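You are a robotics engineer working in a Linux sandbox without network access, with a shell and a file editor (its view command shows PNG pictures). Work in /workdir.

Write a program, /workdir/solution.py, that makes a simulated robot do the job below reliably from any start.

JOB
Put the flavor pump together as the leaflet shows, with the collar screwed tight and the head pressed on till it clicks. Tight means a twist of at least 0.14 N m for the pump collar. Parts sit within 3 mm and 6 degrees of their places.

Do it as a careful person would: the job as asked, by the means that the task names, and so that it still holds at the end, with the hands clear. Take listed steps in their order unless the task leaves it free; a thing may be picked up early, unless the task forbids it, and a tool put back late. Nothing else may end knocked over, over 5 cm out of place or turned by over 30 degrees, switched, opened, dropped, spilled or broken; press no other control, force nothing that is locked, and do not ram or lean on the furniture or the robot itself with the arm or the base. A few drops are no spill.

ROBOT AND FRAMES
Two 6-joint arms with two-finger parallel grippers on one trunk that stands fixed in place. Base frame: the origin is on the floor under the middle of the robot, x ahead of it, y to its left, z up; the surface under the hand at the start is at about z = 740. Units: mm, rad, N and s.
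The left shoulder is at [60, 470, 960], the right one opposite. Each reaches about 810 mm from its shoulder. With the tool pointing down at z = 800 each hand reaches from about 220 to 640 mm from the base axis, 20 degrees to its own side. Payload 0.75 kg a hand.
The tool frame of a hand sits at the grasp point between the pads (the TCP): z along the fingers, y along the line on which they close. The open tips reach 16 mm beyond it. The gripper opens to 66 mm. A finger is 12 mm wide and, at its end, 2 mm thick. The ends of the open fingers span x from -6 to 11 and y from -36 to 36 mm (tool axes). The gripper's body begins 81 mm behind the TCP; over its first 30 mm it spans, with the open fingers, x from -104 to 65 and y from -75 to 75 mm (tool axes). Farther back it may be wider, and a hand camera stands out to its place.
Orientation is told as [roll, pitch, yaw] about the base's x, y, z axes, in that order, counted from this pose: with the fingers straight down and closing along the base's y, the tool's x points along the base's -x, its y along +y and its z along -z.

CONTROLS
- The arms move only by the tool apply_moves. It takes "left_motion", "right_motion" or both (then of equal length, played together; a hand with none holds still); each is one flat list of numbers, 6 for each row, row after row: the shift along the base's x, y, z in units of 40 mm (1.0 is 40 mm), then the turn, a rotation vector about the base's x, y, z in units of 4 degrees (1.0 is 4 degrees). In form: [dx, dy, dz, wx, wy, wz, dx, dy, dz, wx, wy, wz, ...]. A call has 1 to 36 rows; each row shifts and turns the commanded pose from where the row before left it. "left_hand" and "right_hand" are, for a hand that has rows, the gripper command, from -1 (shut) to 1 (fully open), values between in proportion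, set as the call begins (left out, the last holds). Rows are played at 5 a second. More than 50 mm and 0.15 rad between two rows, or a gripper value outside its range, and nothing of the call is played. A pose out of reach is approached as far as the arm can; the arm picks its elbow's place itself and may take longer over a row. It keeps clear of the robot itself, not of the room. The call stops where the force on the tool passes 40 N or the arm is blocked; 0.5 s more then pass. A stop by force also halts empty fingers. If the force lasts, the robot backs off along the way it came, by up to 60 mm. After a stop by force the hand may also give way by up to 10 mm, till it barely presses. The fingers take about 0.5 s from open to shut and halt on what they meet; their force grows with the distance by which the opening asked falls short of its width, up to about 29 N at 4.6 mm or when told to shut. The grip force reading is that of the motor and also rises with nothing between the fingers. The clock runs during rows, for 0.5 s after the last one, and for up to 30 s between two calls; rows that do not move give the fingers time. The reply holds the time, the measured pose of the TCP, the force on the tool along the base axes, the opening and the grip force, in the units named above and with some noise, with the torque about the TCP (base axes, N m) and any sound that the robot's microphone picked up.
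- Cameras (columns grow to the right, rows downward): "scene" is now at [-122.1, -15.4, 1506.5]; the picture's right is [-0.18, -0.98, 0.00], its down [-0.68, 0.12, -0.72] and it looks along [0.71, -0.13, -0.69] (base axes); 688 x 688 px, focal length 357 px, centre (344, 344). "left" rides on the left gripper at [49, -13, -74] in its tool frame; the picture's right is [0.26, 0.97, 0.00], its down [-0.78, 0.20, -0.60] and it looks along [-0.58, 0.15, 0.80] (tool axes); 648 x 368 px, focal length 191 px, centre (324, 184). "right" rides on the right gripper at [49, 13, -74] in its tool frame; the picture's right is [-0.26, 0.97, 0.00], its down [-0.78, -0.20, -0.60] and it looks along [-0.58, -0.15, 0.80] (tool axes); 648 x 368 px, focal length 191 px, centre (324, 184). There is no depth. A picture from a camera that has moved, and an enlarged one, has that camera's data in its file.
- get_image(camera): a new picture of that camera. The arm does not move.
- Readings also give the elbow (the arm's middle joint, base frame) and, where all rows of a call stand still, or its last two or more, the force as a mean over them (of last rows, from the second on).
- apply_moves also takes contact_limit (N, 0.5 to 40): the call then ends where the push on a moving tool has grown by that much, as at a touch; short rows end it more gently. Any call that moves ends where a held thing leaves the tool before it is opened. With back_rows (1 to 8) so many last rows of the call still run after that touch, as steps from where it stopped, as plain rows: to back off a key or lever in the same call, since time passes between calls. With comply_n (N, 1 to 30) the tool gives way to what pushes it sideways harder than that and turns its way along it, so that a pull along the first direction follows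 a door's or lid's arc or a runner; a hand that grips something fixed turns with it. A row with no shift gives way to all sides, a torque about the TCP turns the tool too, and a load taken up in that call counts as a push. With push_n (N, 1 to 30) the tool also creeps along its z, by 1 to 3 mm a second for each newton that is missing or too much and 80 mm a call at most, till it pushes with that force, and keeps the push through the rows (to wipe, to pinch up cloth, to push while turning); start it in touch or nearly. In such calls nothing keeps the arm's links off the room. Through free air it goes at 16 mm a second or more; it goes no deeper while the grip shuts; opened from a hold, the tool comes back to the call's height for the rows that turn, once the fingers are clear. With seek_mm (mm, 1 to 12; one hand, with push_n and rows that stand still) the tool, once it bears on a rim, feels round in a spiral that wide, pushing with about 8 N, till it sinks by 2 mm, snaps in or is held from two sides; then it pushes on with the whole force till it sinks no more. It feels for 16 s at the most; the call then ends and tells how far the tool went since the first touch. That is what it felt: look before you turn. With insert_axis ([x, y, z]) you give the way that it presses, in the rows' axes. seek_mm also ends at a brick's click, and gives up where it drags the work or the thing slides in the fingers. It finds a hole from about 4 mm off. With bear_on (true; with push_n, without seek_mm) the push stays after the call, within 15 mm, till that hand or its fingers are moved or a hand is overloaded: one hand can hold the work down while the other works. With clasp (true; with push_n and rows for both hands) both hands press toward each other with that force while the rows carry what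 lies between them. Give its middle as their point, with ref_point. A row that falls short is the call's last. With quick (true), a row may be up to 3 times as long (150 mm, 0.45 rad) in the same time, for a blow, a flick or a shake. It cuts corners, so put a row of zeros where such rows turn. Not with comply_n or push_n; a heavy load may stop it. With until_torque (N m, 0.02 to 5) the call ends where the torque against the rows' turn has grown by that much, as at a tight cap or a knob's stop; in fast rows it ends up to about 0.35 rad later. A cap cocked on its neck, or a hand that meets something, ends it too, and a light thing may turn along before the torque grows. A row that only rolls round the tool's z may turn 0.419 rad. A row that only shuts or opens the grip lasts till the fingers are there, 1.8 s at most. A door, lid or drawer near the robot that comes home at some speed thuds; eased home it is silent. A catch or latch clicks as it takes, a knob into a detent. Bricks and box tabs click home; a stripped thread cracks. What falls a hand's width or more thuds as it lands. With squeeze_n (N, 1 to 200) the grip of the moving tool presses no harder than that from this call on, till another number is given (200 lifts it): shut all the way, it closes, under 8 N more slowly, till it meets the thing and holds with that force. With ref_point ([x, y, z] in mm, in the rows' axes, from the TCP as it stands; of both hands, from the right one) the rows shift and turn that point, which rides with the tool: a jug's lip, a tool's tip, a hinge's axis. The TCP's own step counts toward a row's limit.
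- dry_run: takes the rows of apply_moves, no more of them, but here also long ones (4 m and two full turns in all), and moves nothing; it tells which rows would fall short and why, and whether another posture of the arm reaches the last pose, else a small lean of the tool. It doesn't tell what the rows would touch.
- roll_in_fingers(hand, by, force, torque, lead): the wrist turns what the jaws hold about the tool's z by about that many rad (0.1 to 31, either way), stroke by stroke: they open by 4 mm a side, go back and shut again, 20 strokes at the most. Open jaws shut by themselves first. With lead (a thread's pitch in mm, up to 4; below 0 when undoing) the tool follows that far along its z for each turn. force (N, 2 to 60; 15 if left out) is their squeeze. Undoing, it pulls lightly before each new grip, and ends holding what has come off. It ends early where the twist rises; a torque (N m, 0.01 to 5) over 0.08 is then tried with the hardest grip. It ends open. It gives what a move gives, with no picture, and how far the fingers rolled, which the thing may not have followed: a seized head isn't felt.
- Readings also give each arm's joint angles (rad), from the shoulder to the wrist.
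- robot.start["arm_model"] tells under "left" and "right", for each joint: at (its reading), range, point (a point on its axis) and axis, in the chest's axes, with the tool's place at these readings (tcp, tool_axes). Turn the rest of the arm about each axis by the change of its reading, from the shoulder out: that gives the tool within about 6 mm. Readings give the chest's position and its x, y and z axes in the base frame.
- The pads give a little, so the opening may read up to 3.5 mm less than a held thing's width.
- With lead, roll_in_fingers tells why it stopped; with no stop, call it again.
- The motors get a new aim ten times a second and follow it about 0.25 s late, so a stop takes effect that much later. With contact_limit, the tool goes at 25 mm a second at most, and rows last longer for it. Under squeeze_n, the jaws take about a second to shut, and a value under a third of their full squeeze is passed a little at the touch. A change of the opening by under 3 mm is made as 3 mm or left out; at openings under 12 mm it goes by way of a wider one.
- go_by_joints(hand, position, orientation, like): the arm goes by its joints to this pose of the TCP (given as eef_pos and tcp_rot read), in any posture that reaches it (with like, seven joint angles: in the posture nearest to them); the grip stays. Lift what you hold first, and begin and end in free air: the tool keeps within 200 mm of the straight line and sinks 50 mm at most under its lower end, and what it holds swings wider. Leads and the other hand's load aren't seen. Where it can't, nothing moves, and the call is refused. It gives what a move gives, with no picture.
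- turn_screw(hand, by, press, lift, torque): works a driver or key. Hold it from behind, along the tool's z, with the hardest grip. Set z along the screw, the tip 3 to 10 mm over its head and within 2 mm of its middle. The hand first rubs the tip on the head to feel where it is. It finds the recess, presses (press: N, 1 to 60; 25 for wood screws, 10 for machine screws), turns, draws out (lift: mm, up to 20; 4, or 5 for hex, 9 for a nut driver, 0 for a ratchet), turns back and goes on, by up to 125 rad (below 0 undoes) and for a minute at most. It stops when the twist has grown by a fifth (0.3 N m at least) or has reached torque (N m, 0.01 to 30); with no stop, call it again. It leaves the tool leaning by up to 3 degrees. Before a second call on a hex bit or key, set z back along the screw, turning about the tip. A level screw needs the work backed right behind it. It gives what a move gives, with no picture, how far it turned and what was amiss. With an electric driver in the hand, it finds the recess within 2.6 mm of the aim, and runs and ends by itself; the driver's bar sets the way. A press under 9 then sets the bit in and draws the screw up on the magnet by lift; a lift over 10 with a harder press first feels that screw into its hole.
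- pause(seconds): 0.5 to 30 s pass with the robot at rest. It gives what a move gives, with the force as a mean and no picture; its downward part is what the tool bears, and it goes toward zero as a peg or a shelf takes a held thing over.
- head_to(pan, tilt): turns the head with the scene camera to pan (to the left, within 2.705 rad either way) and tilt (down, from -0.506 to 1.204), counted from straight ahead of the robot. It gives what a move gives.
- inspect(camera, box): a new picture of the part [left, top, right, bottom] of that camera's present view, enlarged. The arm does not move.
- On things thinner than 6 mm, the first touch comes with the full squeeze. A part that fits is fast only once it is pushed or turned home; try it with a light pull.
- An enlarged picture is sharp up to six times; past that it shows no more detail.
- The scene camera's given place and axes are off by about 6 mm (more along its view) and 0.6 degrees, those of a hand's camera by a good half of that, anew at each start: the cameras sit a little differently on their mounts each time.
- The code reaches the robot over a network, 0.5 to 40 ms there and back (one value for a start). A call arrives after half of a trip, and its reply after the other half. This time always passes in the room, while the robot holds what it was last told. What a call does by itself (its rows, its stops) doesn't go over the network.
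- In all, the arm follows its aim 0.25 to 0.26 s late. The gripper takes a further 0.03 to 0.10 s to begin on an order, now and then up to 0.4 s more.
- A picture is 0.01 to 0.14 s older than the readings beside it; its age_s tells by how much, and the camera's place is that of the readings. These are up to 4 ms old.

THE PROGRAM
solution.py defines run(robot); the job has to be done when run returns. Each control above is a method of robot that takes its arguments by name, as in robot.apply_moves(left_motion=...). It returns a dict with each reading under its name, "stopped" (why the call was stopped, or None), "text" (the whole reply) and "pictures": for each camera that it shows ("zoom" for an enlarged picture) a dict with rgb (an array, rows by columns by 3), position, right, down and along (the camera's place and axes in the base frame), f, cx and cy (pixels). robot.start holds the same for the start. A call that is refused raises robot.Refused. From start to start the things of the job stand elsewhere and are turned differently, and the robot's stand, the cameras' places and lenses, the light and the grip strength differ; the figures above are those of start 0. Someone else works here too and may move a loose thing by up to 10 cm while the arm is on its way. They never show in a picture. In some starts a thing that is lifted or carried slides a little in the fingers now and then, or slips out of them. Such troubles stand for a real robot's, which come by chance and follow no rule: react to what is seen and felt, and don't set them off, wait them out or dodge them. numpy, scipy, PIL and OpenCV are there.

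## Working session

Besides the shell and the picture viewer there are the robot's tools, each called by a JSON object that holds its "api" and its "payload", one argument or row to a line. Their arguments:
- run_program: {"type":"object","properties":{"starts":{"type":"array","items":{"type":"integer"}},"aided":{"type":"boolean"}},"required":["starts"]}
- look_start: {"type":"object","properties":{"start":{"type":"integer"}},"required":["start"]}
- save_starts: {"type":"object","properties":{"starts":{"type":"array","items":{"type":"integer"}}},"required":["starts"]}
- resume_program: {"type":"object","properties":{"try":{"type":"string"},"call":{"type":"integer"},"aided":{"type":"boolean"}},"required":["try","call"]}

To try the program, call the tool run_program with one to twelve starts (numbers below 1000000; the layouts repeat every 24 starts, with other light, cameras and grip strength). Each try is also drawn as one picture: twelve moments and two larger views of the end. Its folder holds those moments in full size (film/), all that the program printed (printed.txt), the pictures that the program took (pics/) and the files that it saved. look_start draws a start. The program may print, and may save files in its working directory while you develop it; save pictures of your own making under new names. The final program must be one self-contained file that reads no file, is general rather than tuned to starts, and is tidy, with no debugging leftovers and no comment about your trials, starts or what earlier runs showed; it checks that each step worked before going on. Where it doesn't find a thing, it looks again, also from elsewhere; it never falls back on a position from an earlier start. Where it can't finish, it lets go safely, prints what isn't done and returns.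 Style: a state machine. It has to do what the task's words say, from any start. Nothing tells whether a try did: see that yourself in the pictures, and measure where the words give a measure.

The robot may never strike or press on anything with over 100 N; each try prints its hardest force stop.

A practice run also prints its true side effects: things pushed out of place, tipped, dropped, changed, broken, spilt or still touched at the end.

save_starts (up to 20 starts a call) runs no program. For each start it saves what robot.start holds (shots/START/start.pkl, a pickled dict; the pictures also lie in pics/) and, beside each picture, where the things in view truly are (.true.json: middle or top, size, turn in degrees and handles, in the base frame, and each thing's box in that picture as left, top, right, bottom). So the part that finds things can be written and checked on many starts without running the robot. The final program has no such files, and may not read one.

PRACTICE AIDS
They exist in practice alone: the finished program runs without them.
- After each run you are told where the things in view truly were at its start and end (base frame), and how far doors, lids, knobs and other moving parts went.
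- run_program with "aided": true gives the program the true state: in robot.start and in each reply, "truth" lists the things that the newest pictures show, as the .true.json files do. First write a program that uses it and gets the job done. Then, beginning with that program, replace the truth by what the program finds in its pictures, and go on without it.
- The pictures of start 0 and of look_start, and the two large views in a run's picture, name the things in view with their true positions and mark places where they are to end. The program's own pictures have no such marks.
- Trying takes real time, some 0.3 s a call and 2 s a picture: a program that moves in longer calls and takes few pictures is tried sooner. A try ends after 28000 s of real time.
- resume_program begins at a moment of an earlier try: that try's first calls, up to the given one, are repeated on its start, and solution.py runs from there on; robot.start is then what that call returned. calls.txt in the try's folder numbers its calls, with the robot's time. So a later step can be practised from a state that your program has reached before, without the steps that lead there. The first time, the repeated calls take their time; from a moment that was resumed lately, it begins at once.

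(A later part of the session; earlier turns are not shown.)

```bash
cd /workdir; ls; ls dev; wc -l dev/*.py
```

```text
__pycache__
dev
dev_c4
dev_c5
dev_c6
dev_old
pics
runs
shots
solution.py
start0
arm.py
arm0.py
build.py
cell.py
dbg.py
ed.py
eyes.py
fitstand.py
head.py
job.py
kin.py
mini.py
mock.py
mont.py
plans.py
plays.py
plot.py
scan.py
shapes.py
t_blob.py
t_bore.py
t_cal.py
t_col.py
t_flip.py
t_hand.py
t_hand2.py
t_loc.py
t_peer.py
t_plan.py
t_s2.py
t_scan.py
t_seek.py
t_susp.py
t_x.py
util.py
vis.py
world.py
x10.py
x11.py
x12.py
x13.py
x14.py
x15.py
x16.py
x17.py
x18.py
x19.py
xc.py
xdev.py
xdrop.py
xlog.py
xreach.py
xres.py
xslip.py
xslip2.py
   235 dev/arm.py
    58 dev/arm0.py
    13 dev/build.py
   442 dev/cell.py
    70 dev/dbg.py
     5 dev/ed.py
   115 dev/eyes.py
    43 dev/fitstand.py
    16 dev/head.py
   352 dev/job.py
   117 dev/kin.py
    31 dev/mini.py
    59 dev/mock.py
    17 dev/mont.py
    28 dev/plans.py
     7 dev/plays.py
    18 dev/plot.py
   144 dev/scan.py
    34 dev/shapes.py
    28 dev/t_blob.py
     9 dev/t_bore.py
    14 dev/t_cal.py
    21 dev/t_col.py
    21 dev/t_flip.py
    19 dev/t_hand.py
    18 dev/t_hand2.py
    17 dev/t_loc.py
    14 dev/t_peer.py
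    15 dev/t_plan.py
     5 dev/t_s2.py
    22 dev/t_scan.py
    27 dev/t_seek.py
    18 dev/t_susp.py
     4 dev/t_x.py
    24 dev/util.py
   309 dev/vis.py
   308 dev/world.py
    26 dev/x10.py
    18 dev/x11.py
    29 dev/x12.py
    48 dev/x13.py
    30 dev/x14.py
    18 dev/x15.py
    15 dev/x16.py
    35 dev/x17.py
    29 dev/x18.py
    14 dev/x19.py
    29 dev/xc.py
   106 dev/xdev.py
    39 dev/xdrop.py
   101 dev/xlog.py
    15 dev/xreach.py
     1 dev/xres.py
    18 dev/xslip.py
    22 dev/xslip2.py
  3290 total
```

```bash
cd /workdir/dev; cat cell.py
```

```text
WORK_X = (230, 720)
WORK_YS = ((-470, -150), (-160, 100), (90, 380))
STAND_VIEWS = ((0.0, 0.38, 60, 925), (0.7, 0.52, 70, 925), (-0.6, 0.56, 80, 925), (0.1, 0.7, 150, 935))


def heading_to(arm, point):
    way = point - arm.kin.shoulder
    return np.arctan2(way[1], way[0])


class Cell:
    """The robot with its cameras and what it knows of the things."""

    def __init__(self, robot):
        self.link = Link(robot)
        self.arms = [Arm(self.link, "left"), Arm(self.link, "right")]
        self.cameras = {arm: HandCamera(self.link, arm) for arm in self.arms}
        self.scene = SceneCamera(self.link)
        self.stand = Thing("stand", STAND, GREY, symmetry=2 * np.pi)
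        self.block = Thing("drying block", BLOCK, BROWN, symmetry=np.pi)
        standing, fallen = ["standing"], ["fallen"]
        self.collar = Thing("collar", COLLAR, BLACK, [Grip(22, 45, 4), Grip(17, 45, 9, use=fallen)])
        self.head = Thing("head", HEAD, BLACK, [Grip(24, 34, 4)], 2 * np.pi)
        self.ring = Thing("dose ring", RING, RED, [Grip(8, 22, 12, low=True)], reversible=True)
        self.jar = Thing("jar", JAR, CLEAR, [Grip(100, 36, 8, risk=25), Grip(55, 56, 4, use=fallen),
                                             Grip(24, 56, 4, use=fallen, risk=8)], np.pi / 2, 0.3)
        self.cup = Thing("cup", CUP, STEEL, [Grip(40, 46, 4, squeeze=10), Grip(26, 43.5, 6, squeeze=10, use=fallen)],
                         likeness=0.47)
        self.barrel = Thing("barrel", BARREL, WHITE, [Grip(105.5, 25, 11)], likeness=0.35)
        self.ball = Thing("ball", BALL, STEEL, [Grip(6, 12, 14.5, low=True, steepest=30)], likeness=0.3)
        self.spring = Thing("spring", SPRING, STEEL, [Grip(30, 17.6, 6, use=standing),
                                                      Grip(28, 17.6, 12, low=True, use=fallen)],
                            likeness=0.2, reversible=True)
        self.plunger = Thing("plunger", PLUNGER, WHITE, [Grip(52, 10, 5, use=standing), Grip(64, 10, 5, use=standing),
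                                                         Grip(50, 10, 13.5, low=True, use=fallen)])
        self.things = [self.stand, self.block, self.collar, self.head, self.ring, self.jar, self.cup,
                       self.barrel, self.ball, self.spring, self.plunger]
        self.wells = {self.barrel: pose([-70, 0, 6]), self.spring: pose([-20, 0, 22]),
                      self.plunger: pose([25, 0, 23]), self.ball: pose([70, 0, 30])}
        for part in self.wells:
            part.base = self.block

    def other(self, arm):
        return self.arms[1 - self.arms.index(arm)]

    def load(self, arm):
        return next((thing for thing in self.things if thing.holder is arm), None)

    def held(self):
        return next((thing for thing in self.things if thing.holder), None)

    def loose(self):
        return [thing for thing in self.things if thing.base is None and thing.holder is None]

    def riders(self, base):
        return [thing for thing in self.things if thing.base is base]

    def obstacles(self, *without):
        return [(t.shape, t.pose) for t in self.things if t.pose is not None and t.holder is None and t not in without]

    def note(self, thing, place):
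        """Takes down a thing's pose; what sits on it goes along."""
        for rider in self.riders(thing):
            self.note(rider, place @ (self.wells[rider] if thing is self.block else inv(thing.pose) @ rider.pose))
        thing.pose = place

    # Moving about

    def bulk(self, arm):
        """Points of a hand and of what it holds, in the tool's frame."""
        part = self.load(arm)
        return np.vstack([hand_points(arm.gap()), *([apply(part.pose, part.shape.skin)] if part else [])])

    def room(self, arm, tool):
        return clearance(apply(tool, self.bulk(arm)), self.obstacles()).min()

    def travel(self, arm, tool):
        goal, obstacles = arm.solve(tool), self.obstacles() + [(HAND, self.other(arm).tool())]
        path = None if goal is None else route(arm, goal, self.bulk(arm), obstacles)
        if path is None:
            raise Setback(f"the {arm.side} arm found no free way")
        if not arm.follow(path):
            raise Setback(f"the {arm.side} arm was stopped")

    def lifted(self, arm, tool, room):
        """The pose tool, raised as far as it takes to give the hand that much room."""
        return next((t for t in (shifted(tool, UP * up) for up in range(0, 150, 6)) if self.room(arm, t) >= room), tool)

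    def rest(self, *arms):
        for arm in arms:
            side = np.sign(arm.kin.shoulder[1])
            tool = pose([370, 400 * side, 1030], tool_axes(-0.2 * side, 0.25))
            if np.linalg.norm(arm.tool()[:3, 3] - tool[:3, 3]) > 50:
                self.travel(arm, tool)

    def station(self, arm, options, obstacles):
        """Takes an empty hand to the best of some (cost, tool pose) and opens it; False if none will do."""
        rated, points = [(np.inf, None)], hand_points(66)
        for cost, tool in options:
            room = clearance(apply(tool, points), self.obstacles() + obstacles).min()
            cost += 0.3 * strain(arm, arm.solve(tool)) + (max(40 - room, 0) / 8) ** 2
            rated.append((cost if room > 18 else np.inf, tool))
        cost, tool = min(rated, key=lambda option: option[0])
        if np.isfinite(cost) and not alike(arm.tool(), tool, 25, 0.15):
            self.travel(arm, tool)
        if np.isfinite(cost) and arm.gap() < 60:
            arm.grip(66)
        return np.isfinite(cost)

    def eye_at(self, arm, eye, axes):
        return pose(eye - axes @ self.cameras[arm].mount[:3, 3], axes)

    def watch(self, arm, target, busy):
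        """Sets a hand up to look at the point target from the side, across the other hand's pose busy."""
        options = []
        for swing, distance in product(np.radians([0, -15, 15, -30, 30, -45, 45]), (190, 220, 250, 290)):
            heading = heading_to(arm, target) + swing
            across = np.cos(heading - np.arctan2(busy[1, 2], busy[0, 2]))
            eye = target - distance * (about(2, heading) @ about(1, 0.52))[:, 0]
            options.append((distance / 60 + 6 * across ** 2, self.eye_at(arm, eye, tool_axes(heading, 0.6))))
        return self.station(arm, options, [(HAND, shifted(busy, UP * up)) for up in (0, 60)])

    def peer(self, arm, target):
        """Sets a hand's camera straight over the point target, to look down past the fingers."""
        camera, options = self.cameras[arm], []
        fingers = np.vstack(Fingers(66).spread(FINGER_POINTS)) - camera.mount[:3, 3]
        tilts, rolls = np.arange(0.4, 1.2, 0.15), np.arange(-3, 3.1, 0.25)
        for swing, tilt, roll, height in product((-0.4, 0, 0.4), tilts, rolls, (135, 160)):
            axes = tool_axes(heading_to(arm, target) + swing, tilt) @ about(2, roll)
            tool = self.eye_at(arm, target + UP * height, axes)
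            if np.hypot(*(fingers @ axes.T)[:, :2].T).min() > 12 and camera.takes_in(tool, target):
                options.append((tilt, tool))
        return self.station(arm, options, [(HAND, self.other(arm).tool())])

    def circle(self, arm, target, swing):
        """Sets a hand up, too high to touch a lost part, to look down at the point target from the bearing swing."""
        options = []
        for share, tilt, distance in product((1, 0.7, 0.4, 0.1), (0.3, 0.45, 0.6, 0.75), (260, 300, 340)):
            heading = heading_to(arm, target) + swing * share
            tool = self.eye_at(arm, target - distance * tool_axes(heading, tilt + 0.22)[:, 2], tool_axes(heading, tilt))
            if tool[2, 3] > TABLE + 190:
                options.append((distance / 60 - 6 * share + 4 * abs(tilt - 0.6), tool))
        return self.station(arm, options, [(HAND, self.other(arm).tool())])

    def overlook(self, arm, tool, target):
        """Takes a hand to near the pose tool, drawn back or leaning less till the point target is well in view."""
        camera, options = self.cameras[arm], []
        back = -unit((tool @ camera.mount)[:3, 2] * [1, 1, 0])
        for away, up, nod in product((0, 35, 70, 105), (25, 50, 80), (0, 0.15, 0.3, 0.45)):
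            drawn = shifted(tool, back * away + UP * up) @ pose(np.zeros(3), about(1, nod))
            if camera.takes_in(drawn, target):
                options.append((abs(away - 30) / 30 + up / 30 + nod / 0.15, drawn))
        return self.station(arm, options, [(HAND, self.other(arm).tool())])

    # Looking

    def shoot(self, arm, points, margin=1.15):
        """A picture from a hand, with what the other hand hides masked out."""
        for a in self.arms:
            a.park()
        picture = self.cameras[arm].shoot(points, margin)
        picture.arm, picture.tools = arm, {a: a.tool() for a in self.arms}
        other = self.other(arm)
        frame = inv(picture.pose) @ picture.tools[other]
        if frame[2, 3] > 70:
            Fingers(other.gap()).block(picture, frame, 2.5)
        return picture

    def scene_views(self):
        self.rest(*self.arms)
        regions = [box(WORK_X, np.add(ys, (-70, 70)), (TABLE, TABLE + 60)) for ys in WORK_YS]
        return [Overview(self.scene.shoot(region, 1.0), WORK_X, ys) for region, ys in zip(regions, WORK_YS)]

    def hand_views(self):
        """The table once more, from the hands that are free."""
        views = []
        for arm in self.arms:
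            side = np.sign(arm.kin.shoulder[1])
            for x, y in ((230, 90), (330, 300), (400, 80)) if self.load(arm) is None else ():
                self.travel(arm, pose([x, y * side, 1060], tool_axes(-0.3 * side, 0.1)))
                views.append(Overview(self.shoot(arm, None), (x + 20, x + 320), (y * side - 180, y * side + 180), 120))
            self.rest(arm)
        return views

    def search(self, thing, views):
        """Looks all over the table for a thing that stands."""
        attitudes = thing.attitudes(np.eye(4), np.radians(5))
        rating, place = pick_out(views, thing, attitudes, self.obstacles(thing, *self.riders(thing)))
        RATINGS.append((thing.name, "search", rating))
        if rating > 1 and thing is self.block:
            place = max((place, place @ spun(np.pi)), key=lambda p: sum(
                confirm(views, part, p @ self.wells[part])[0] for part in self.riders(thing) if part.tint is WHITE))
        if rating > 1:
            SAY("  found", thing.name, rating, place[:3, 3], np.degrees(yaw_of(place))) if thing.pose is not None or thing.home is not None else None
            self.note(thing, place)
        return rating > 1

    def make_out(self, part, pictures, ray):
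        """Finds a part near a ray, in any attitude, in some pictures from one hand; False if it isn't there.

        A part that has a pose already must show more plainly than one that is yet to be spotted.
        """
        radius, obstacles, found = part.shape.radius, self.obstacles(part), [(0.0, None)]
        known = [place for place in (part.home, part.pose) if place is not None]
        least = min(part.likeness + (0.035 if part.pose is None else 0.085), 0.5)
        stretch = np.linspace(ray.at(20), ray.at(30 + radius), 4) * [1, 1, 0] + UP * (TABLE + 20)
        supports = [(thing.shape, thing.pose) for thing in (self.stand, self.block) if thing.pose is not None]
        levels = np.linspace(0, 33, int(130 / radius) + 1) if clearance(stretch, supports, 0).min() < 35 else [0]
        leaning = 1e-6 if part is self.ball else 0.12
        doubt = [4, 4, 4, leaning, leaning, 0.12 if part.symmetry else 1e-6]
        part.pivot = pose(part.shape.middle)
        for k, start in enumerate(known + sift(pictures, part, ray, levels)):
            part.pose = start
            for _ in range(2):
                part.pose, shares = self.refine(pictures, {part: doubt}, pictures[0].arm)[part]
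            counts = np.array([len(p.outline(part.shape, inv(p.pose) @ part.pose)[0]) for p in pictures])
            fits = np.nansum(shares * counts) > least * counts.sum() and part.middle()[0] < WORK_X[1]
            if fits and (k < len(known) or not buried(part.skin(), obstacles)):
                found.append((np.nansum((shares - 0.2) * counts), part.pose))
        part.pose = max(found, key=itemgetter(0))[1]
        DEV(self, part, pictures, ray, found)
        return part.pose is not None

    def look_round(self, part, ray, region):
        """Looks from several sides at the points region, for a part near a ray; False if it isn't there."""
        arm = min((a for a in self.arms if not self.load(a)), key=lambda a: np.linalg.norm(a.kin.shoulder - ray.point))
        self.rest(self.other(arm))
        pictures = [self.shoot(arm, region, 1.0) for swing in (-0.9, 0, 0.9) if self.circle(arm, region.mean(0), swing)]
        return len(pictures) > 1 and self.make_out(part, pictures, ray)

    def seek(self, part, views, earlier):
        """Looks wherever a lost part may have come to rest, and once more, closely, where it seems to be."""
        known = [t for t in self.things if t.pose is not None and (t.grips or not earlier)]
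        square = box((-1, 1), (-1, 1), (0,)) * (25 + part.shape.radius)
        for ray in suspects(views, earlier, part, known) + [Ray(apply(part.home, part.shape.middle))]:
            if self.look_round(part, ray, np.vstack([ray.at(20) + square, ray.at(30 + part.shape.radius) + square])):
                near = np.vstack([part.skin() + corner for corner in box((-14, 14), (-14, 14), (0,))])
                if self.look_round(part, Ray(part.middle()), near):
                    return True
            part.pose = None
        return False

    def find(self, thing, views, earlier=()):
        return thing.home is not None and self.seek(thing, views, earlier) or self.search(thing, views)

    def survey(self, things, needed):
        """Checks that the things are where they were, and else looks for them; for those needed, also from the hands.

        Returns the needed things that are missing.
        """
        views = self.scene_views()
        missing = [thing for thing in things if thing.pose is None or confirm(views, thing, thing.pose)[0] < 1]
        RATINGS.extend((thing.name, "confirm", confirm(views, thing, thing.pose)[0]) for thing in things if thing.pose is not None)
        for thing in missing:
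            thing.lose()
        missing = [thing for thing in missing if not self.find(thing, views, thing.seen) and thing in needed]
        for thing in self.things:
            if thing.pose is not None and thing.holder is None:
                thing.seen = [view.picture.tone for view in views]
        views = self.hand_views() if missing else []
        return [thing for thing in missing if not self.find(thing, views)]

    def frames(self, picture, view, things, poses):
        for thing, place in zip(things, poses):
            if thing.holder is None:
                yield view @ place
            elif thing.holder is picture.arm:
                yield inv(self.cameras[picture.arm].mount) @ place
            else:
                yield view @ picture.tools[thing.holder] @ place

    def refine(self, pictures, spreads, lead, guesses=()):
        """Fits things to pictures, in the frame of the arm lead. spreads: each thing's doubt round its pivot.

        guesses: further places to start the first thing from. Returns for each thing its fitted pose and how well
        its outline fits each picture.
        """
        things = list(spreads)
        rest = [t for t in self.things if t.pose is not None and t not in things and not t.shape.clear]
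        moved = [np.linalg.norm((p.tools[lead] - pictures[-1].tools[lead])[:3, 3]) if p.arm is lead else 200
                 for p in pictures]
        doubts = [np.repeat([0.25 + distance / 160, 0.0015 + distance / 6e4], 3) for distance in moved]
        spread = np.concatenate(list(spreads.values()) + doubts)
        fixed = [list(zip([t.shape for t in rest], self.frames(p, inv(p.pose), rest, [t.pose for t in rest])))
                 for p in pictures]

        def poses(x):
            return [t.pose @ t.pivot @ nudge(x[6 * k:6 * k + 6]) @ inv(t.pivot) for k, t in enumerate(things)]

        def sightings(x):
            found, places = [], poses(x)
            for k, picture in enumerate(pictures, len(things)):
                frames = list(self.frames(picture, inv(picture.pose @ nudge(x[6 * k:6 * k + 6])), things, places))
                for thing, frame in zip(things, frames):
                    screens = [(t.shape, f) for t, f in zip(things, frames) if t is not thing and not t.shape.clear]
                    found.append((picture, thing.shape, frame, screens + fixed[k - len(things)]))
            return found

        def merit(result):
            return np.nan_to_num(result[2]).sum() - 0.002 * np.sum((result[0] / spread) ** 2)

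        starts = [np.pad(guess, (0, len(spread) - 6)) for guess in [np.zeros(6), *guesses]]
        starts = starts[:1] + [catch(sightings, spread, start) for start in starts]
        x, _, shares = max((fit(sightings, spread, start, (5, 3, 2, 1.3, 1.0)) for start in starts), key=merit)
        SHOW(things, sightings(x), shares, x)
        return dict(zip(things, zip(poses(x), shares.reshape(len(pictures), len(things)).T)))

    def study(self, thing, arm, doubt, earlier=()):
        """Takes the pose of a thing at rest from a new picture and earlier ones of the same hand."""
        picture = self.shoot(arm, thing.skin(), 1.2 + 2.5 * doubt / thing.shape.radius)
        thing.pivot = pose(thing.shape.middle, thing.pose[:3, :3].T)
        spread = [doubt, doubt, 2, 0.01, 0.01, 0.06 if thing.period(thing.pose) else 1e-6]
        place, shares = self.refine([*earlier, picture], {thing: spread}, arm)[thing]
        if not shares[-1] > thing.likeness:
            thing.lose()
            raise Setback(f"the {thing.name} isn't where it was")
        axes = about(2, yaw_of(place @ inv(thing.pose))) @ thing.pose[:3, :3]
        self.note(thing, pose(apply(place, thing.shape.middle) - axes @ thing.shape.middle, axes))
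        return picture

    def in_barrel(self, part):
        """Looks down the barrel for the ball or the spring, whose steel stands out from its white."""
        barrel, mouth = self.barrel, UP * 110
        for arm in sorted(self.arms, key=lambda a: np.linalg.norm(a.kin.shoulder - barrel.pose[:3, 3])):
            self.rest(self.other(arm))
            if self.peer(arm, apply(barrel.pose, mouth)):
                break
        picture = self.shoot(arm, apply(barrel.pose, mouth + box((-22, 22), (-22, 22), (0,))))
        barrel.pivot = pose(mouth)
        place, shares = self.refine([picture], {barrel: [3, 3, 1.5, 0.01, 0.01, 1e-6]}, arm)[barrel]

        def brightness(rings):
            points = np.vstack([BALL.solids[0].rim(radius, z, 0.3 * radius)[0] for radius, z in rings])
            return picture.sample(picture.pixels(apply(inv(picture.pose) @ place, points))[None])[0, :, 0]

        rings = [(1, 44), (2.5, 44), (4, 44)] if part is self.ball else [(8, 60), (8, 70), (8, 80), (8, 88)]
        steel = np.mean(np.abs(brightness(rings) - np.median(brightness([(15, 97)]))) > 0.23)
        SAY("  steel", steel)
        return shares[0] > barrel.likeness and steel > 0.3

    def calibrate(self):
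        """Finds how the cameras sit and how the joints' readings are off, from views of the stand."""
        views, first, stand = [], self.stand.pose, self.stand.pose
        for arm in self.arms:
            camera, pictures = self.cameras[arm], []
            for swing, tilt, back, height in STAND_VIEWS:
                axes = tool_axes(heading_to(arm, first[:3, 3]) + swing, tilt)
                tools = [pose([*first[:2, 3] - distance * unit(axes[:2, 2]), height], axes)
                         for distance in range(back, back + 150, 10)]
                self.travel(arm, next((t for t in tools if strain(arm, arm.solve(t)) < 12), tools[-1]))
                pictures.append(camera.shoot(mask=False))
            self.rest(arm)
            camera.find_mount(pictures)
            for picture in pictures:
                tool, covariance, share = resect(picture, arm.tool(picture.joints), camera.mount, stand)
                RATINGS.append(("stand", "resect", share))
                if share > self.stand.likeness:
                    views.append((arm, picture.joints, inv(stand) @ tool, covariance))
                    stand, misses = find_offsets(self.arms, views, stand)
        scene = self.scene_views()
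        rating, seen = confirm(scene, self.stand, first)
        SAY("  calibrated", len(views), misses if views else None, stand[:2, 3] - first[:2, 3], rating)
        if len(views) < 7 or misses.max() > 3.5 or rating < 1:
            raise Setback("the views of the stand don't agree")
        self.scene.pose = stand @ inv(seen) @ self.scene.pose
        x = fit(lambda x: [(view.picture, STAND, inv(self.scene.pose @ nudge(x)) @ stand) for view in scene],
                [6, 6, 12, 0.008, 0.008, 0.008])[0]
        self.scene.pose, self.stand.pose = self.scene.pose @ nudge(x), stand

    # Handling

    def approach(self, part, arm, local):
        """Brings the open hand over a part, looking on the way. local: the tool's pose in the part's frame."""
        self.rest(self.other(arm))
        tool = part.pose @ local
        over = part.skin()[:, 2].max() + 20 - tool[2, 3]
        foot = np.append(part.middle()[:2], part.skin()[:, 2].min())
        if not self.overlook(arm, shifted(tool, UP * over), foot):
            raise Setback(f"the {arm.side} hand can't look at the {part.name}")
        if part.base is self.block:
            self.study(self.block, arm, 6)
        picture = self.study(part, arm, 1.5 if part.base is self.block else 6)
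        above = shifted(part.pose @ local, UP * over - unit(tool[:3, 2] * [1, 1, 0]) * 10)
        self.travel(arm, self.lifted(arm, above, 6))
        self.study(part, arm, 2, [picture])
        return over

    def take(self, plan):
        """Closes the fingers on a part, without lifting it."""
        part, arm, grip, point = plan.part, plan.arm, plan.grip, plan.grip.point
        over = self.approach(part, arm, plan.take)
        tool = part.pose @ plan.take
        arm.grip(grip.opening)
        arm.settle(shifted(tool, UP * over), point, 1.5, 4)
        arm.slide(shifted(tool, UP * 8), contact_limit=12)
        arm.settle(shifted(tool, UP * 8), point, 0.7, 3)
        arm.sink(shifted(tool, UP * (-6 if grip.low else 1)), point, steer=20, force=3.5)
        if arm.miss(tool, point)[2] < -6:
            raise Setback(f"the fingers didn't get down round the {part.name}")
        gap = arm.grip(0, squeeze_n=grip.squeeze)
        SAY("  gripped", arm.miss(tool, point)[:3], gap)
        if not -4.5 < gap - grip.width < 9:
            raise Setback(f"the fingers missed the {part.name}")
        held = inv(arm.tool()) @ tool @ inv(plan.leave)
        held[1, 3] -= apply(held, UP * grip.height)[1]
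        part.holder, part.grip, part.base, part.home, part.pose = arm, grip, None, part.pose, held

    def holds(self, part):
        return part.holder.gap() > part.grip.width - 7

    def in_hand(self, part, wide):
        """The doubt about a held part's pose, and poses to try: it may slide and turn between the pads."""
        if not self.holds(part):
            raise Setback(f"the {part.name} has slipped out of the fingers")
        part.pivot = pose(UP * part.grip.height, about(2, np.arctan2(-part.pose[1, 0], part.pose[1, 1])))
        if not wide or part is self.ball:
            return [1.5, 0.4, 1.5, 0.01, 0.04, 0.025], []
        outward = np.sign((part.pose @ part.pivot)[2, 0]) * part.grip.width
        guesses = [(share * outward, 0, z, 0, 0, 0) for share in (0, 0.2, 0.4) for z in (0, -7, -14) if share or z]
        guesses += [(0, 0, z, 0, b, 0) for z in (0, -9) for b in (-0.15, 0.15)]
        return [4, 0.5, 6, 0.012, 0.12, 0.05], guesses + [(0, 0, 0, 0, 0, c) for c in (-0.07, 0.07) if part.symmetry]

    def let_go(self, arm, opening):
        part = self.load(arm)
        if part:
            part.pose, part.holder = part.place(), None
        arm.grip(opening)
        arm.slide(shifted(arm.tool(), UP * 25 - arm.tool()[:3, 2] * 20))

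    def lower(self, arm):
        """Lowers what a hand holds till it touches, and lets go."""
        part = self.load(arm)
        arm.sink(shifted(arm.tool(), UP * (TABLE - 5 - part.skin()[:, 2].min())), force=3.5)
        self.let_go(arm, part.grip.opening)

    def suit(self, part, goal):
        """Picks, among a held part's like turns, the one that its arm leaves best at goal; returns the cost."""
        arm = part.holder
        turns = np.arange(0, 2 * np.pi - 1e-6, part.symmetry or np.radians(10))
        costs = [hold_cost(arm, part.grip, goal @ inv(part.pose @ spun(a)), self.obstacles()) for a in turns]
        part.pose = part.pose @ spun(turns[np.argmin(costs)])
        return min(costs)
```

```bash
cd /workdir/dev; cat job.py
```

```text
class State(Enum):
    CALIBRATE = auto()
    SURVEY = auto()
    PICK = auto()
    SET_DOWN = auto()
    INSERT = auto()
    PRESS = auto()
    CHECK = auto()
    SCREW = auto()
    RECOVER = auto()
    FINISH = auto()
    GIVE_UP = auto()
    END = auto()


class Step:
    """One picture of the leaflet: a part goes down over or into a mouth and ends at seat, in the stand's frame.

    mouth: its height on the target. tip: the height on the part that meets it first, and sight: how far above the
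    mouth that is for the last look. The part is taken down by depth at most and may be let go from enough on.
    """

    def __init__(self, words, part, seat, target, mouth, depth, enough, tip=0.0, sight=5.0):
        self.words, self.part, self.seat, self.target = words, part, np.array(seat), target
        self.spot = np.append(self.seat[:2] * (target.shape is STAND), mouth)
        self.depth, self.enough, self.tip, self.sight = depth, enough, tip, sight


HOVER = 22
ASIDES = ((0, 0), (0, 0), (1.2, 0), (-1.2, 0), (0, 1.2), (0, -1.2))
THREAD_GRIP = Grip(18, 45, 4)
THREAD_LENGTH, THREAD_PITCH = 7.0, 3.5
TIGHT = 0.25
HARDEST_PRESS = 34
AWKWARD = 25
MOST_SETBACKS, MOST_STATES = 7, 200


class Job:
    """The state machine: each state is a method that returns the next state, or raises a Setback."""

    def __init__(self, robot):
        cell = self.cell = Cell(robot)
        self.steps = [
            Step("jar into the square pocket", cell.jar, (0, 42.5, 8), cell.stand, 30, 25, 12),
            Step("barrel into the jar", cell.barrel, (0, 42.5, 19.5), cell.jar, 105, 63, 11, tip=34),
            Step("ball into the barrel", cell.ball, (0, 42.5, 57), cell.barrel, 110, 1, -2),
            Step("spring into the barrel", cell.spring, (0, 42.5, 71), cell.barrel, 110, 16, 7),
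            Step("plunger into the barrel", cell.plunger, (0, 42.5, 109), cell.barrel, 110, 30, 12),
            Step("collar screwed on", cell.collar, (0, 42.5, 99), cell.plunger, 74, 55, 40, tip=31, sight=36),
            Step("dose ring onto the stem", cell.ring, (0, 42.5, 133), cell.plunger, 74, 52, 15),
            Step("cup into the round pocket", cell.cup, (0, -34.7, 20), cell.stand, 30, 14, 6),
            Step("head pressed on", cell.head, (0, 42.5, 169.5), cell.plunger, 74, 20, 2)]
        self.calibrated = self.tight = self.clicked = False
        self.setbacks, self.failed, self.spot = 0, [], None

    def run(self, state=State.CALIBRATE):
        for count in range(MOST_STATES + 1):
            if state is State.END:
                break
            ENTER(self, state)
            try:
                state = getattr(self, state.name.lower())() if count < MOST_STATES else self.give_up()
            except Exception as trouble:
                SAY(traceback.format_exc()) if not isinstance(trouble, Setback) else None
                state = State.RECOVER if self.bears(trouble) else State.GIVE_UP

    def bears(self, setback):
        """Counts a setback; False once the step has had too many."""
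        print(f"Setback: {setback}")
        self.setbacks += 1
        return self.setbacks <= MOST_SETBACKS

    @property
    def step(self):
        return self.steps[0]

    def mouth(self, up=0.0):
        """The upright frame of the step's mouth, turned like the stand."""
        step = self.step
        return pose(apply(step.target.pose, step.spot) + UP * up, about(2, yaw_of(self.cell.stand.pose)))

    def tool_at(self, up, aside=(0, 0)):
        """The tool's pose that holds the part's tip that far above the mouth."""
        return shifted(self.mouth(up - self.step.tip), [*aside, 0]) @ inv(self.step.part.pose)

    def calibrate(self):
        if self.cell.survey([self.cell.stand], [self.cell.stand]):
            raise Setback("the stand is nowhere to be seen")
        self.cell.calibrate()
        self.calibrated = True
        return State.SURVEY

    def survey(self):
        cell, part = self.cell, self.step.part
        for thing in cell.survey(cell.loose(), [cell.stand, part, part.base]):
            if thing is not part:
                raise Setback(f"the {thing.name} is nowhere to be seen")
        if cell.held():
            return State.INSERT if cell.held() is part and self.setbacks != 4 else State.SET_DOWN
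        if part.pose is None or np.linalg.norm(part.pose[:3, 3] - apply(cell.stand.pose, self.step.seat)) < 12:
            return State.CHECK
        return State.PICK

    def clearing(self):
        """A plan to take away a loose part that is so near to the step's part that it is in the fingers' way."""
        cell, part = self.cell, self.step.part
        others = [thing for thing in cell.loose() if thing.grips and thing is not part and thing.pose is not None]
        gaps = {thing: thing.shape.distance(apply(inv(thing.pose), part.skin())).min() for thing in others}
        plans = (Planner(cell.arms, thing, cell.obstacles(thing), self.failed).away_from(part.middle())
                 for thing in sorted(others, key=gaps.get) if gaps[thing] < 40)
        return next(filter(None, plans), None)

    def pick(self):
        cell, step = self.cell, self.step
        goal = self.mouth(-step.tip - step.depth)
        planner = Planner(cell.arms, step.part, cell.obstacles(step.part), self.failed)
        plan = planner.first_leg(goal, step.depth + step.tip + 10)
        if plan is None or plan.cost > AWKWARD:
            plan = self.clearing() or plan
        if plan is None:
            raise Setback(f"no hand can take the {step.part.name} to its place")
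        SAY("  plan", plan.part.name, plan.arm.side, plan.cost, lean_of(plan.part.pose @ plan.take), plan.grip.height, "" if plan.goal is goal else plan.goal[:3, 2:].T.ravel())
        on_stem = plan.part is cell.head and cell.head.base is cell.plunger
        self.failed.append((plan.arm, plan.part.pose @ plan.take))
        cell.take(plan)
        self.failed.pop()
        if on_stem:
            return State.PRESS
        plan.arm.slide(cell.lifted(plan.arm, shifted(plan.arm.tool(), UP * 40), 10))
        self.spot = None if plan.goal is goal else plan.goal
        return State.INSERT if self.spot is None else State.SET_DOWN

    def set_down(self):
        """Puts the held part on the table, to be taken anew."""
        cell, part = self.cell, self.cell.held()
        arm, spots = part.holder, free_spots(part, cell.obstacles(), True) if self.spot is None else [self.spot]
        self.spot = None
        spot = min(spots, key=lambda s: cell.suit(part, s) + 10 * (not stands(s)), default=None)
        if spot is None or not np.isfinite(cell.suit(part, spot)):
            raise Setback(f"there is no place to put the {part.name} down")
        cell.travel(arm, cell.lifted(arm, shifted(spot, UP * 30) @ inv(part.pose), 12))
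        doubt, guesses = cell.in_hand(part, wide=True)
        place, shares = cell.refine([cell.shoot(arm, part.skin(), 1.5)], {part: doubt}, arm, guesses)[part]
        if shares[0] > part.likeness:
            part.pose = place
        middle = apply(part.pose, part.shape.middle)
        arm.slide(shifted(spot, UP * 15) @ inv(part.pose), contact_limit=12)
        arm.settle(shifted(spot, UP * 10) @ inv(part.pose), middle, 2, 3)
        arm.sink(shifted(spot, UP * -10) @ inv(part.pose), middle, force=3.5)
        cell.let_go(arm, part.grip.opening)
        part.pose = shifted(spot, (part.pose - spot)[:3, 3] * [1, 1, 0])
        if not stands(spot):
            part.lose()
        return State.SURVEY

    def align(self, arms, wide):
        """Finds the held part and the target together, from the given hands."""
        cell, step = self.cell, self.step
        part, target = step.part, step.target
        reach = 32 if wide else 20
        ends = np.vstack([apply(self.mouth(), box((-reach, reach), (-reach, reach), (-22, 0))),
                          apply(part.place(), box((-14, 14), (-14, 14), (0, 20 + step.tip * (part is cell.barrel))))])
        target.pivot = pose(step.spot)
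        doubt, guesses = cell.in_hand(part, wide)
        spreads = {part: doubt, target: [4, 4, 3, 0.01, 0.01, 0.04] if wide else [1.8, 1.8, 1.5, 0.01, 0.01, 0.005]}
        found = cell.refine([cell.shoot(arm, ends, 1.1) for arm in arms], spreads, part.holder, guesses)
        for thing, (_, shares) in found.items():
            if thing is not cell.ball and not np.nan_to_num(shares).max() > thing.likeness:
                raise Setback(f"the {thing.name} isn't where it should be")
        part.pose = found[part][0]
        cell.note(target, found[target][0])

    def insert(self):
        cell, step = self.cell, self.step
        part, arm = step.part, step.part.holder
        if not np.isfinite(cell.suit(part, self.mouth(-step.tip - step.depth))):
            return State.SET_DOWN
        cell.travel(arm, self.tool_at(step.tip + HOVER))
        eyes = [arm]
        if cell.watch(cell.other(arm), self.mouth()[:3, 3], self.tool_at(0)):
            eyes.append(cell.other(arm))
        self.align(eyes, wide=True)
        for aside in ASIDES:
            arm.slide(self.tool_at(step.sight + 3), contact_limit=12)
            arm.settle(self.tool_at(step.sight), apply(part.pose, UP * step.tip), 0.8, 2.0)
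            self.align(eyes, wide=False)
            tip = apply(part.pose, UP * step.tip)
            if step.sight > 10:
                arm.slide(self.tool_at(6), contact_limit=12)
            arm.settle(self.tool_at(4, aside), tip, 0.5, 2.0)
            depth = step.depth - arm.sink(self.tool_at(-step.depth, aside), tip, steer=8)
            SAY("  sunk", depth, arm.miss(self.tool_at(0), tip)[:2], arm.push(), arm.gap())
            if depth > step.enough and cell.holds(part):
                break
            arm.slide(shifted(arm.tool(), UP * (depth + step.sight + 3)))
        else:
            raise Setback(f"the {part.name} doesn't go in")
        if part is cell.head:
            return State.PRESS
        cell.let_go(arm, min(part.grip.opening + 2, 66))
        part.base = step.target
        return State.CHECK

    def press(self):
        """Turns the head on the stem till its spout points to the cup, and presses it on."""
        cell, head = self.cell, self.cell.head
        arm, foot = head.holder, head.pose[:3, 3]
        level = self.tool_at(arm.miss(self.tool_at(0), foot)[2] * -1)
        if np.abs(arm.miss(level, foot)[3:]).max() > 0.04:
            arm.slide(level)
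        if not self.clicked:
            self.clicked = arm.bear_down(self.tool_at(-self.step.depth - 5), foot, HARDEST_PRESS)
        SAY("  pressed", self.clicked, arm.miss(self.tool_at(0), foot)[:3], arm.push())
        arm.relax()
        cell.let_go(arm, 55)
        head.base = self.step.target
        return State.CHECK

    def seating(self, seat):
        """Looks at the step's part from both hands: its pose in the room, or None if it isn't at about its seat."""
        cell, part, stand = self.cell, self.step.part, self.cell.stand
        middle = apply(stand.pose @ seat, part.shape.middle)
        eyes = [arm for arm in cell.arms if cell.watch(arm, middle, cell.other(arm).tool())] or cell.arms
        part.pose = stand.pose @ seat
        points = np.vstack([part.skin(), apply(stand.pose, box((-55, 55), (-20, 85), (30,)))])
        part.pivot, stand.pivot = pose(part.shape.middle), pose([0, 42.5, 30])
        spreads = {part: [2.5, 2.5, 6, 0.03, 0.03, 0.08 if part is cell.head else 0.015],
                   stand: [3, 3, 1.5, 0.005, 0.005, 0.04]}
        found = cell.refine([cell.shoot(arm, points) for arm in eyes], spreads, eyes[0])
        if not np.nan_to_num(found[stand][1]).max() > stand.likeness:
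            raise Setback("the stand isn't where it was")
        cell.note(stand, upright(found[stand][0]))
        place, shares = found[part]
        return stand.pose @ inv(found[stand][0]) @ place if np.nanmean(shares) > part.likeness else None

    def check(self):
        """Sees whether the step's part sits in its place, and goes on to the next step if it does."""
        cell, step = self.cell, self.step
        part, loose = step.part, step.part is cell.collar and not self.tight
        seat = pose(step.seat + UP * THREAD_LENGTH * loose)
        if part in (cell.ball, cell.spring):
            place = cell.stand.pose @ seat if cell.in_barrel(part) else None
        else:
            place = self.seating(seat)
        if place is None:
            part.lose()
            raise Setback(f"the {part.name} isn't in its place")
        part.pose, part.base = place, step.target
        off = between(seat, inv(cell.stand.pose) @ part.pose)
        off[5] = wrap(off[5], part.symmetry) if part.symmetry else 0
        SAY("  seated", off[:3], np.degrees(off[3:]))
        sits = np.hypot(*off[:2]) < 5 and off[2] < 3 and np.abs(off[3:]).max() < 0.085
        if not sits or part is cell.head and not self.clicked and self.setbacks < 2:
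            if not self.bears(f"the {part.name} doesn't sit right"):
                return State.GIVE_UP
            if part is not cell.collar or loose:
                return State.PICK
            self.tight, loose = False, True
        part.pose = upright(part.pose)
        if loose:
            return State.SCREW
        self.steps.pop(0)
        self.setbacks, self.failed = 0, []
        return State.SURVEY if self.steps else State.FINISH

    def screw(self):
        """Turns the collar by swinging the hand round it, stroke by stroke, till it resists."""
        cell, collar, grip = self.cell, self.cell.collar, THREAD_GRIP
        obstacles = cell.obstacles(collar, cell.plunger, cell.barrel)
        arm, tilt, (first, last) = plan_swing(cell.arms, collar, grip, obstacles)

        def tool(spin, down=0.0):
            return shifted(collar.pose @ grip.tool(spin, tilt), -UP * down)

        def swing(start, end, down, speed):
            spins = np.linspace(start, end, int(abs(end - start) / 0.05) + 2)[1:]
            path = [arm.solve(tool(spin, down)) for spin in spins]
            if any(q is None for q in path) or not arm.follow(path, speed):
                raise Setback("the hand was stopped at the collar")

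        middle = (first + last) / 2
        cell.approach(collar, arm, grip.tool(middle, tilt))
        arm.slide(tool(middle), contact_limit=12)
        swing(middle, first, 0, 0.7)
        marks = np.linspace(first, last, int((first - last) / 0.1) + 2)
        twists, turned = [], 0.0
        while not self.tight:
            if turned > 2 * np.pi * (THREAD_LENGTH / THREAD_PITCH + 1.2):
                raise Setback("the collar doesn't get tight")
            if len(twists) % 3 == 2:
                cell.study(collar, arm, 1.5)
            arm.settle(tool(first), grip.point, 1.0, 2.5, 8)
            if abs(arm.grip(0, squeeze_n=grip.squeeze) - grip.width) > 4.5:
                raise Setback("the fingers missed the collar")
            idle, stroke = np.median(twists, axis=0) if twists else np.full(len(marks) - 1, 0.07), []
            for start, end, usual in zip(marks, marks[1:], idle):
                swing(start, end, 2.5, 0.9)
                stroke.append(arm.reading("torque")[2])
                self.tight = stroke[-1] - usual > TIGHT
                if self.tight:
                    break
            STROKES.append((np.degrees(turned), *stroke, *arm.miss(tool(end), grip.point)[:3], collar.pose[2, 3]))
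            arm.grip(58)
            twists.append(stroke)
            turned += first - end
            collar.pose = shifted(collar.pose, -UP * THREAD_PITCH * (first - end) / (2 * np.pi))
            swing(end, middle if self.tight else first, 0, 1.2)
        SAY("  screwed", np.degrees(turned), len(twists), np.concatenate(twists)[-6:])
        cell.let_go(arm, 66)
        return State.CHECK

    def recover(self):
        """Frees the hands and notes a part that is lost."""
        cell = self.cell
        for arm in cell.arms:
            arm.anchor()
            part = cell.load(arm)
            if part and not cell.holds(part):
                part.lose()
            if cell.load(arm) is None and arm.gap() < 60:
                arm.grip(min(arm.gap() + 16, 66))
            if cell.room(arm, arm.tool()) < 30:
                arm.slide(cell.lifted(arm, shifted(arm.tool(), UP * 30), 15))
        if not self.calibrated:
            return State.CALIBRATE
        return State.SURVEY if self.steps else State.FINISH

    def finish(self):
        self.cell.rest(*self.cell.arms)
        print("The pump is put together.")
        return State.END

    def give_up(self):
        """Puts down what is held, on a free spot or else right below, takes the hands away and says what is left."""
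        cell = self.cell
        with suppress(Exception):
            self.recover()
        for arm in cell.arms:
            with suppress(Exception):
                if cell.load(arm):
                    self.set_down()
            with suppress(Exception):
                if cell.load(arm):
                    cell.lower(arm)
                cell.rest(arm)
        print("Not done: " + ("; ".join(step.words for step in self.steps) or "hands taken back to rest"))
        return State.END


def run(robot):
    Job(robot).run()
```

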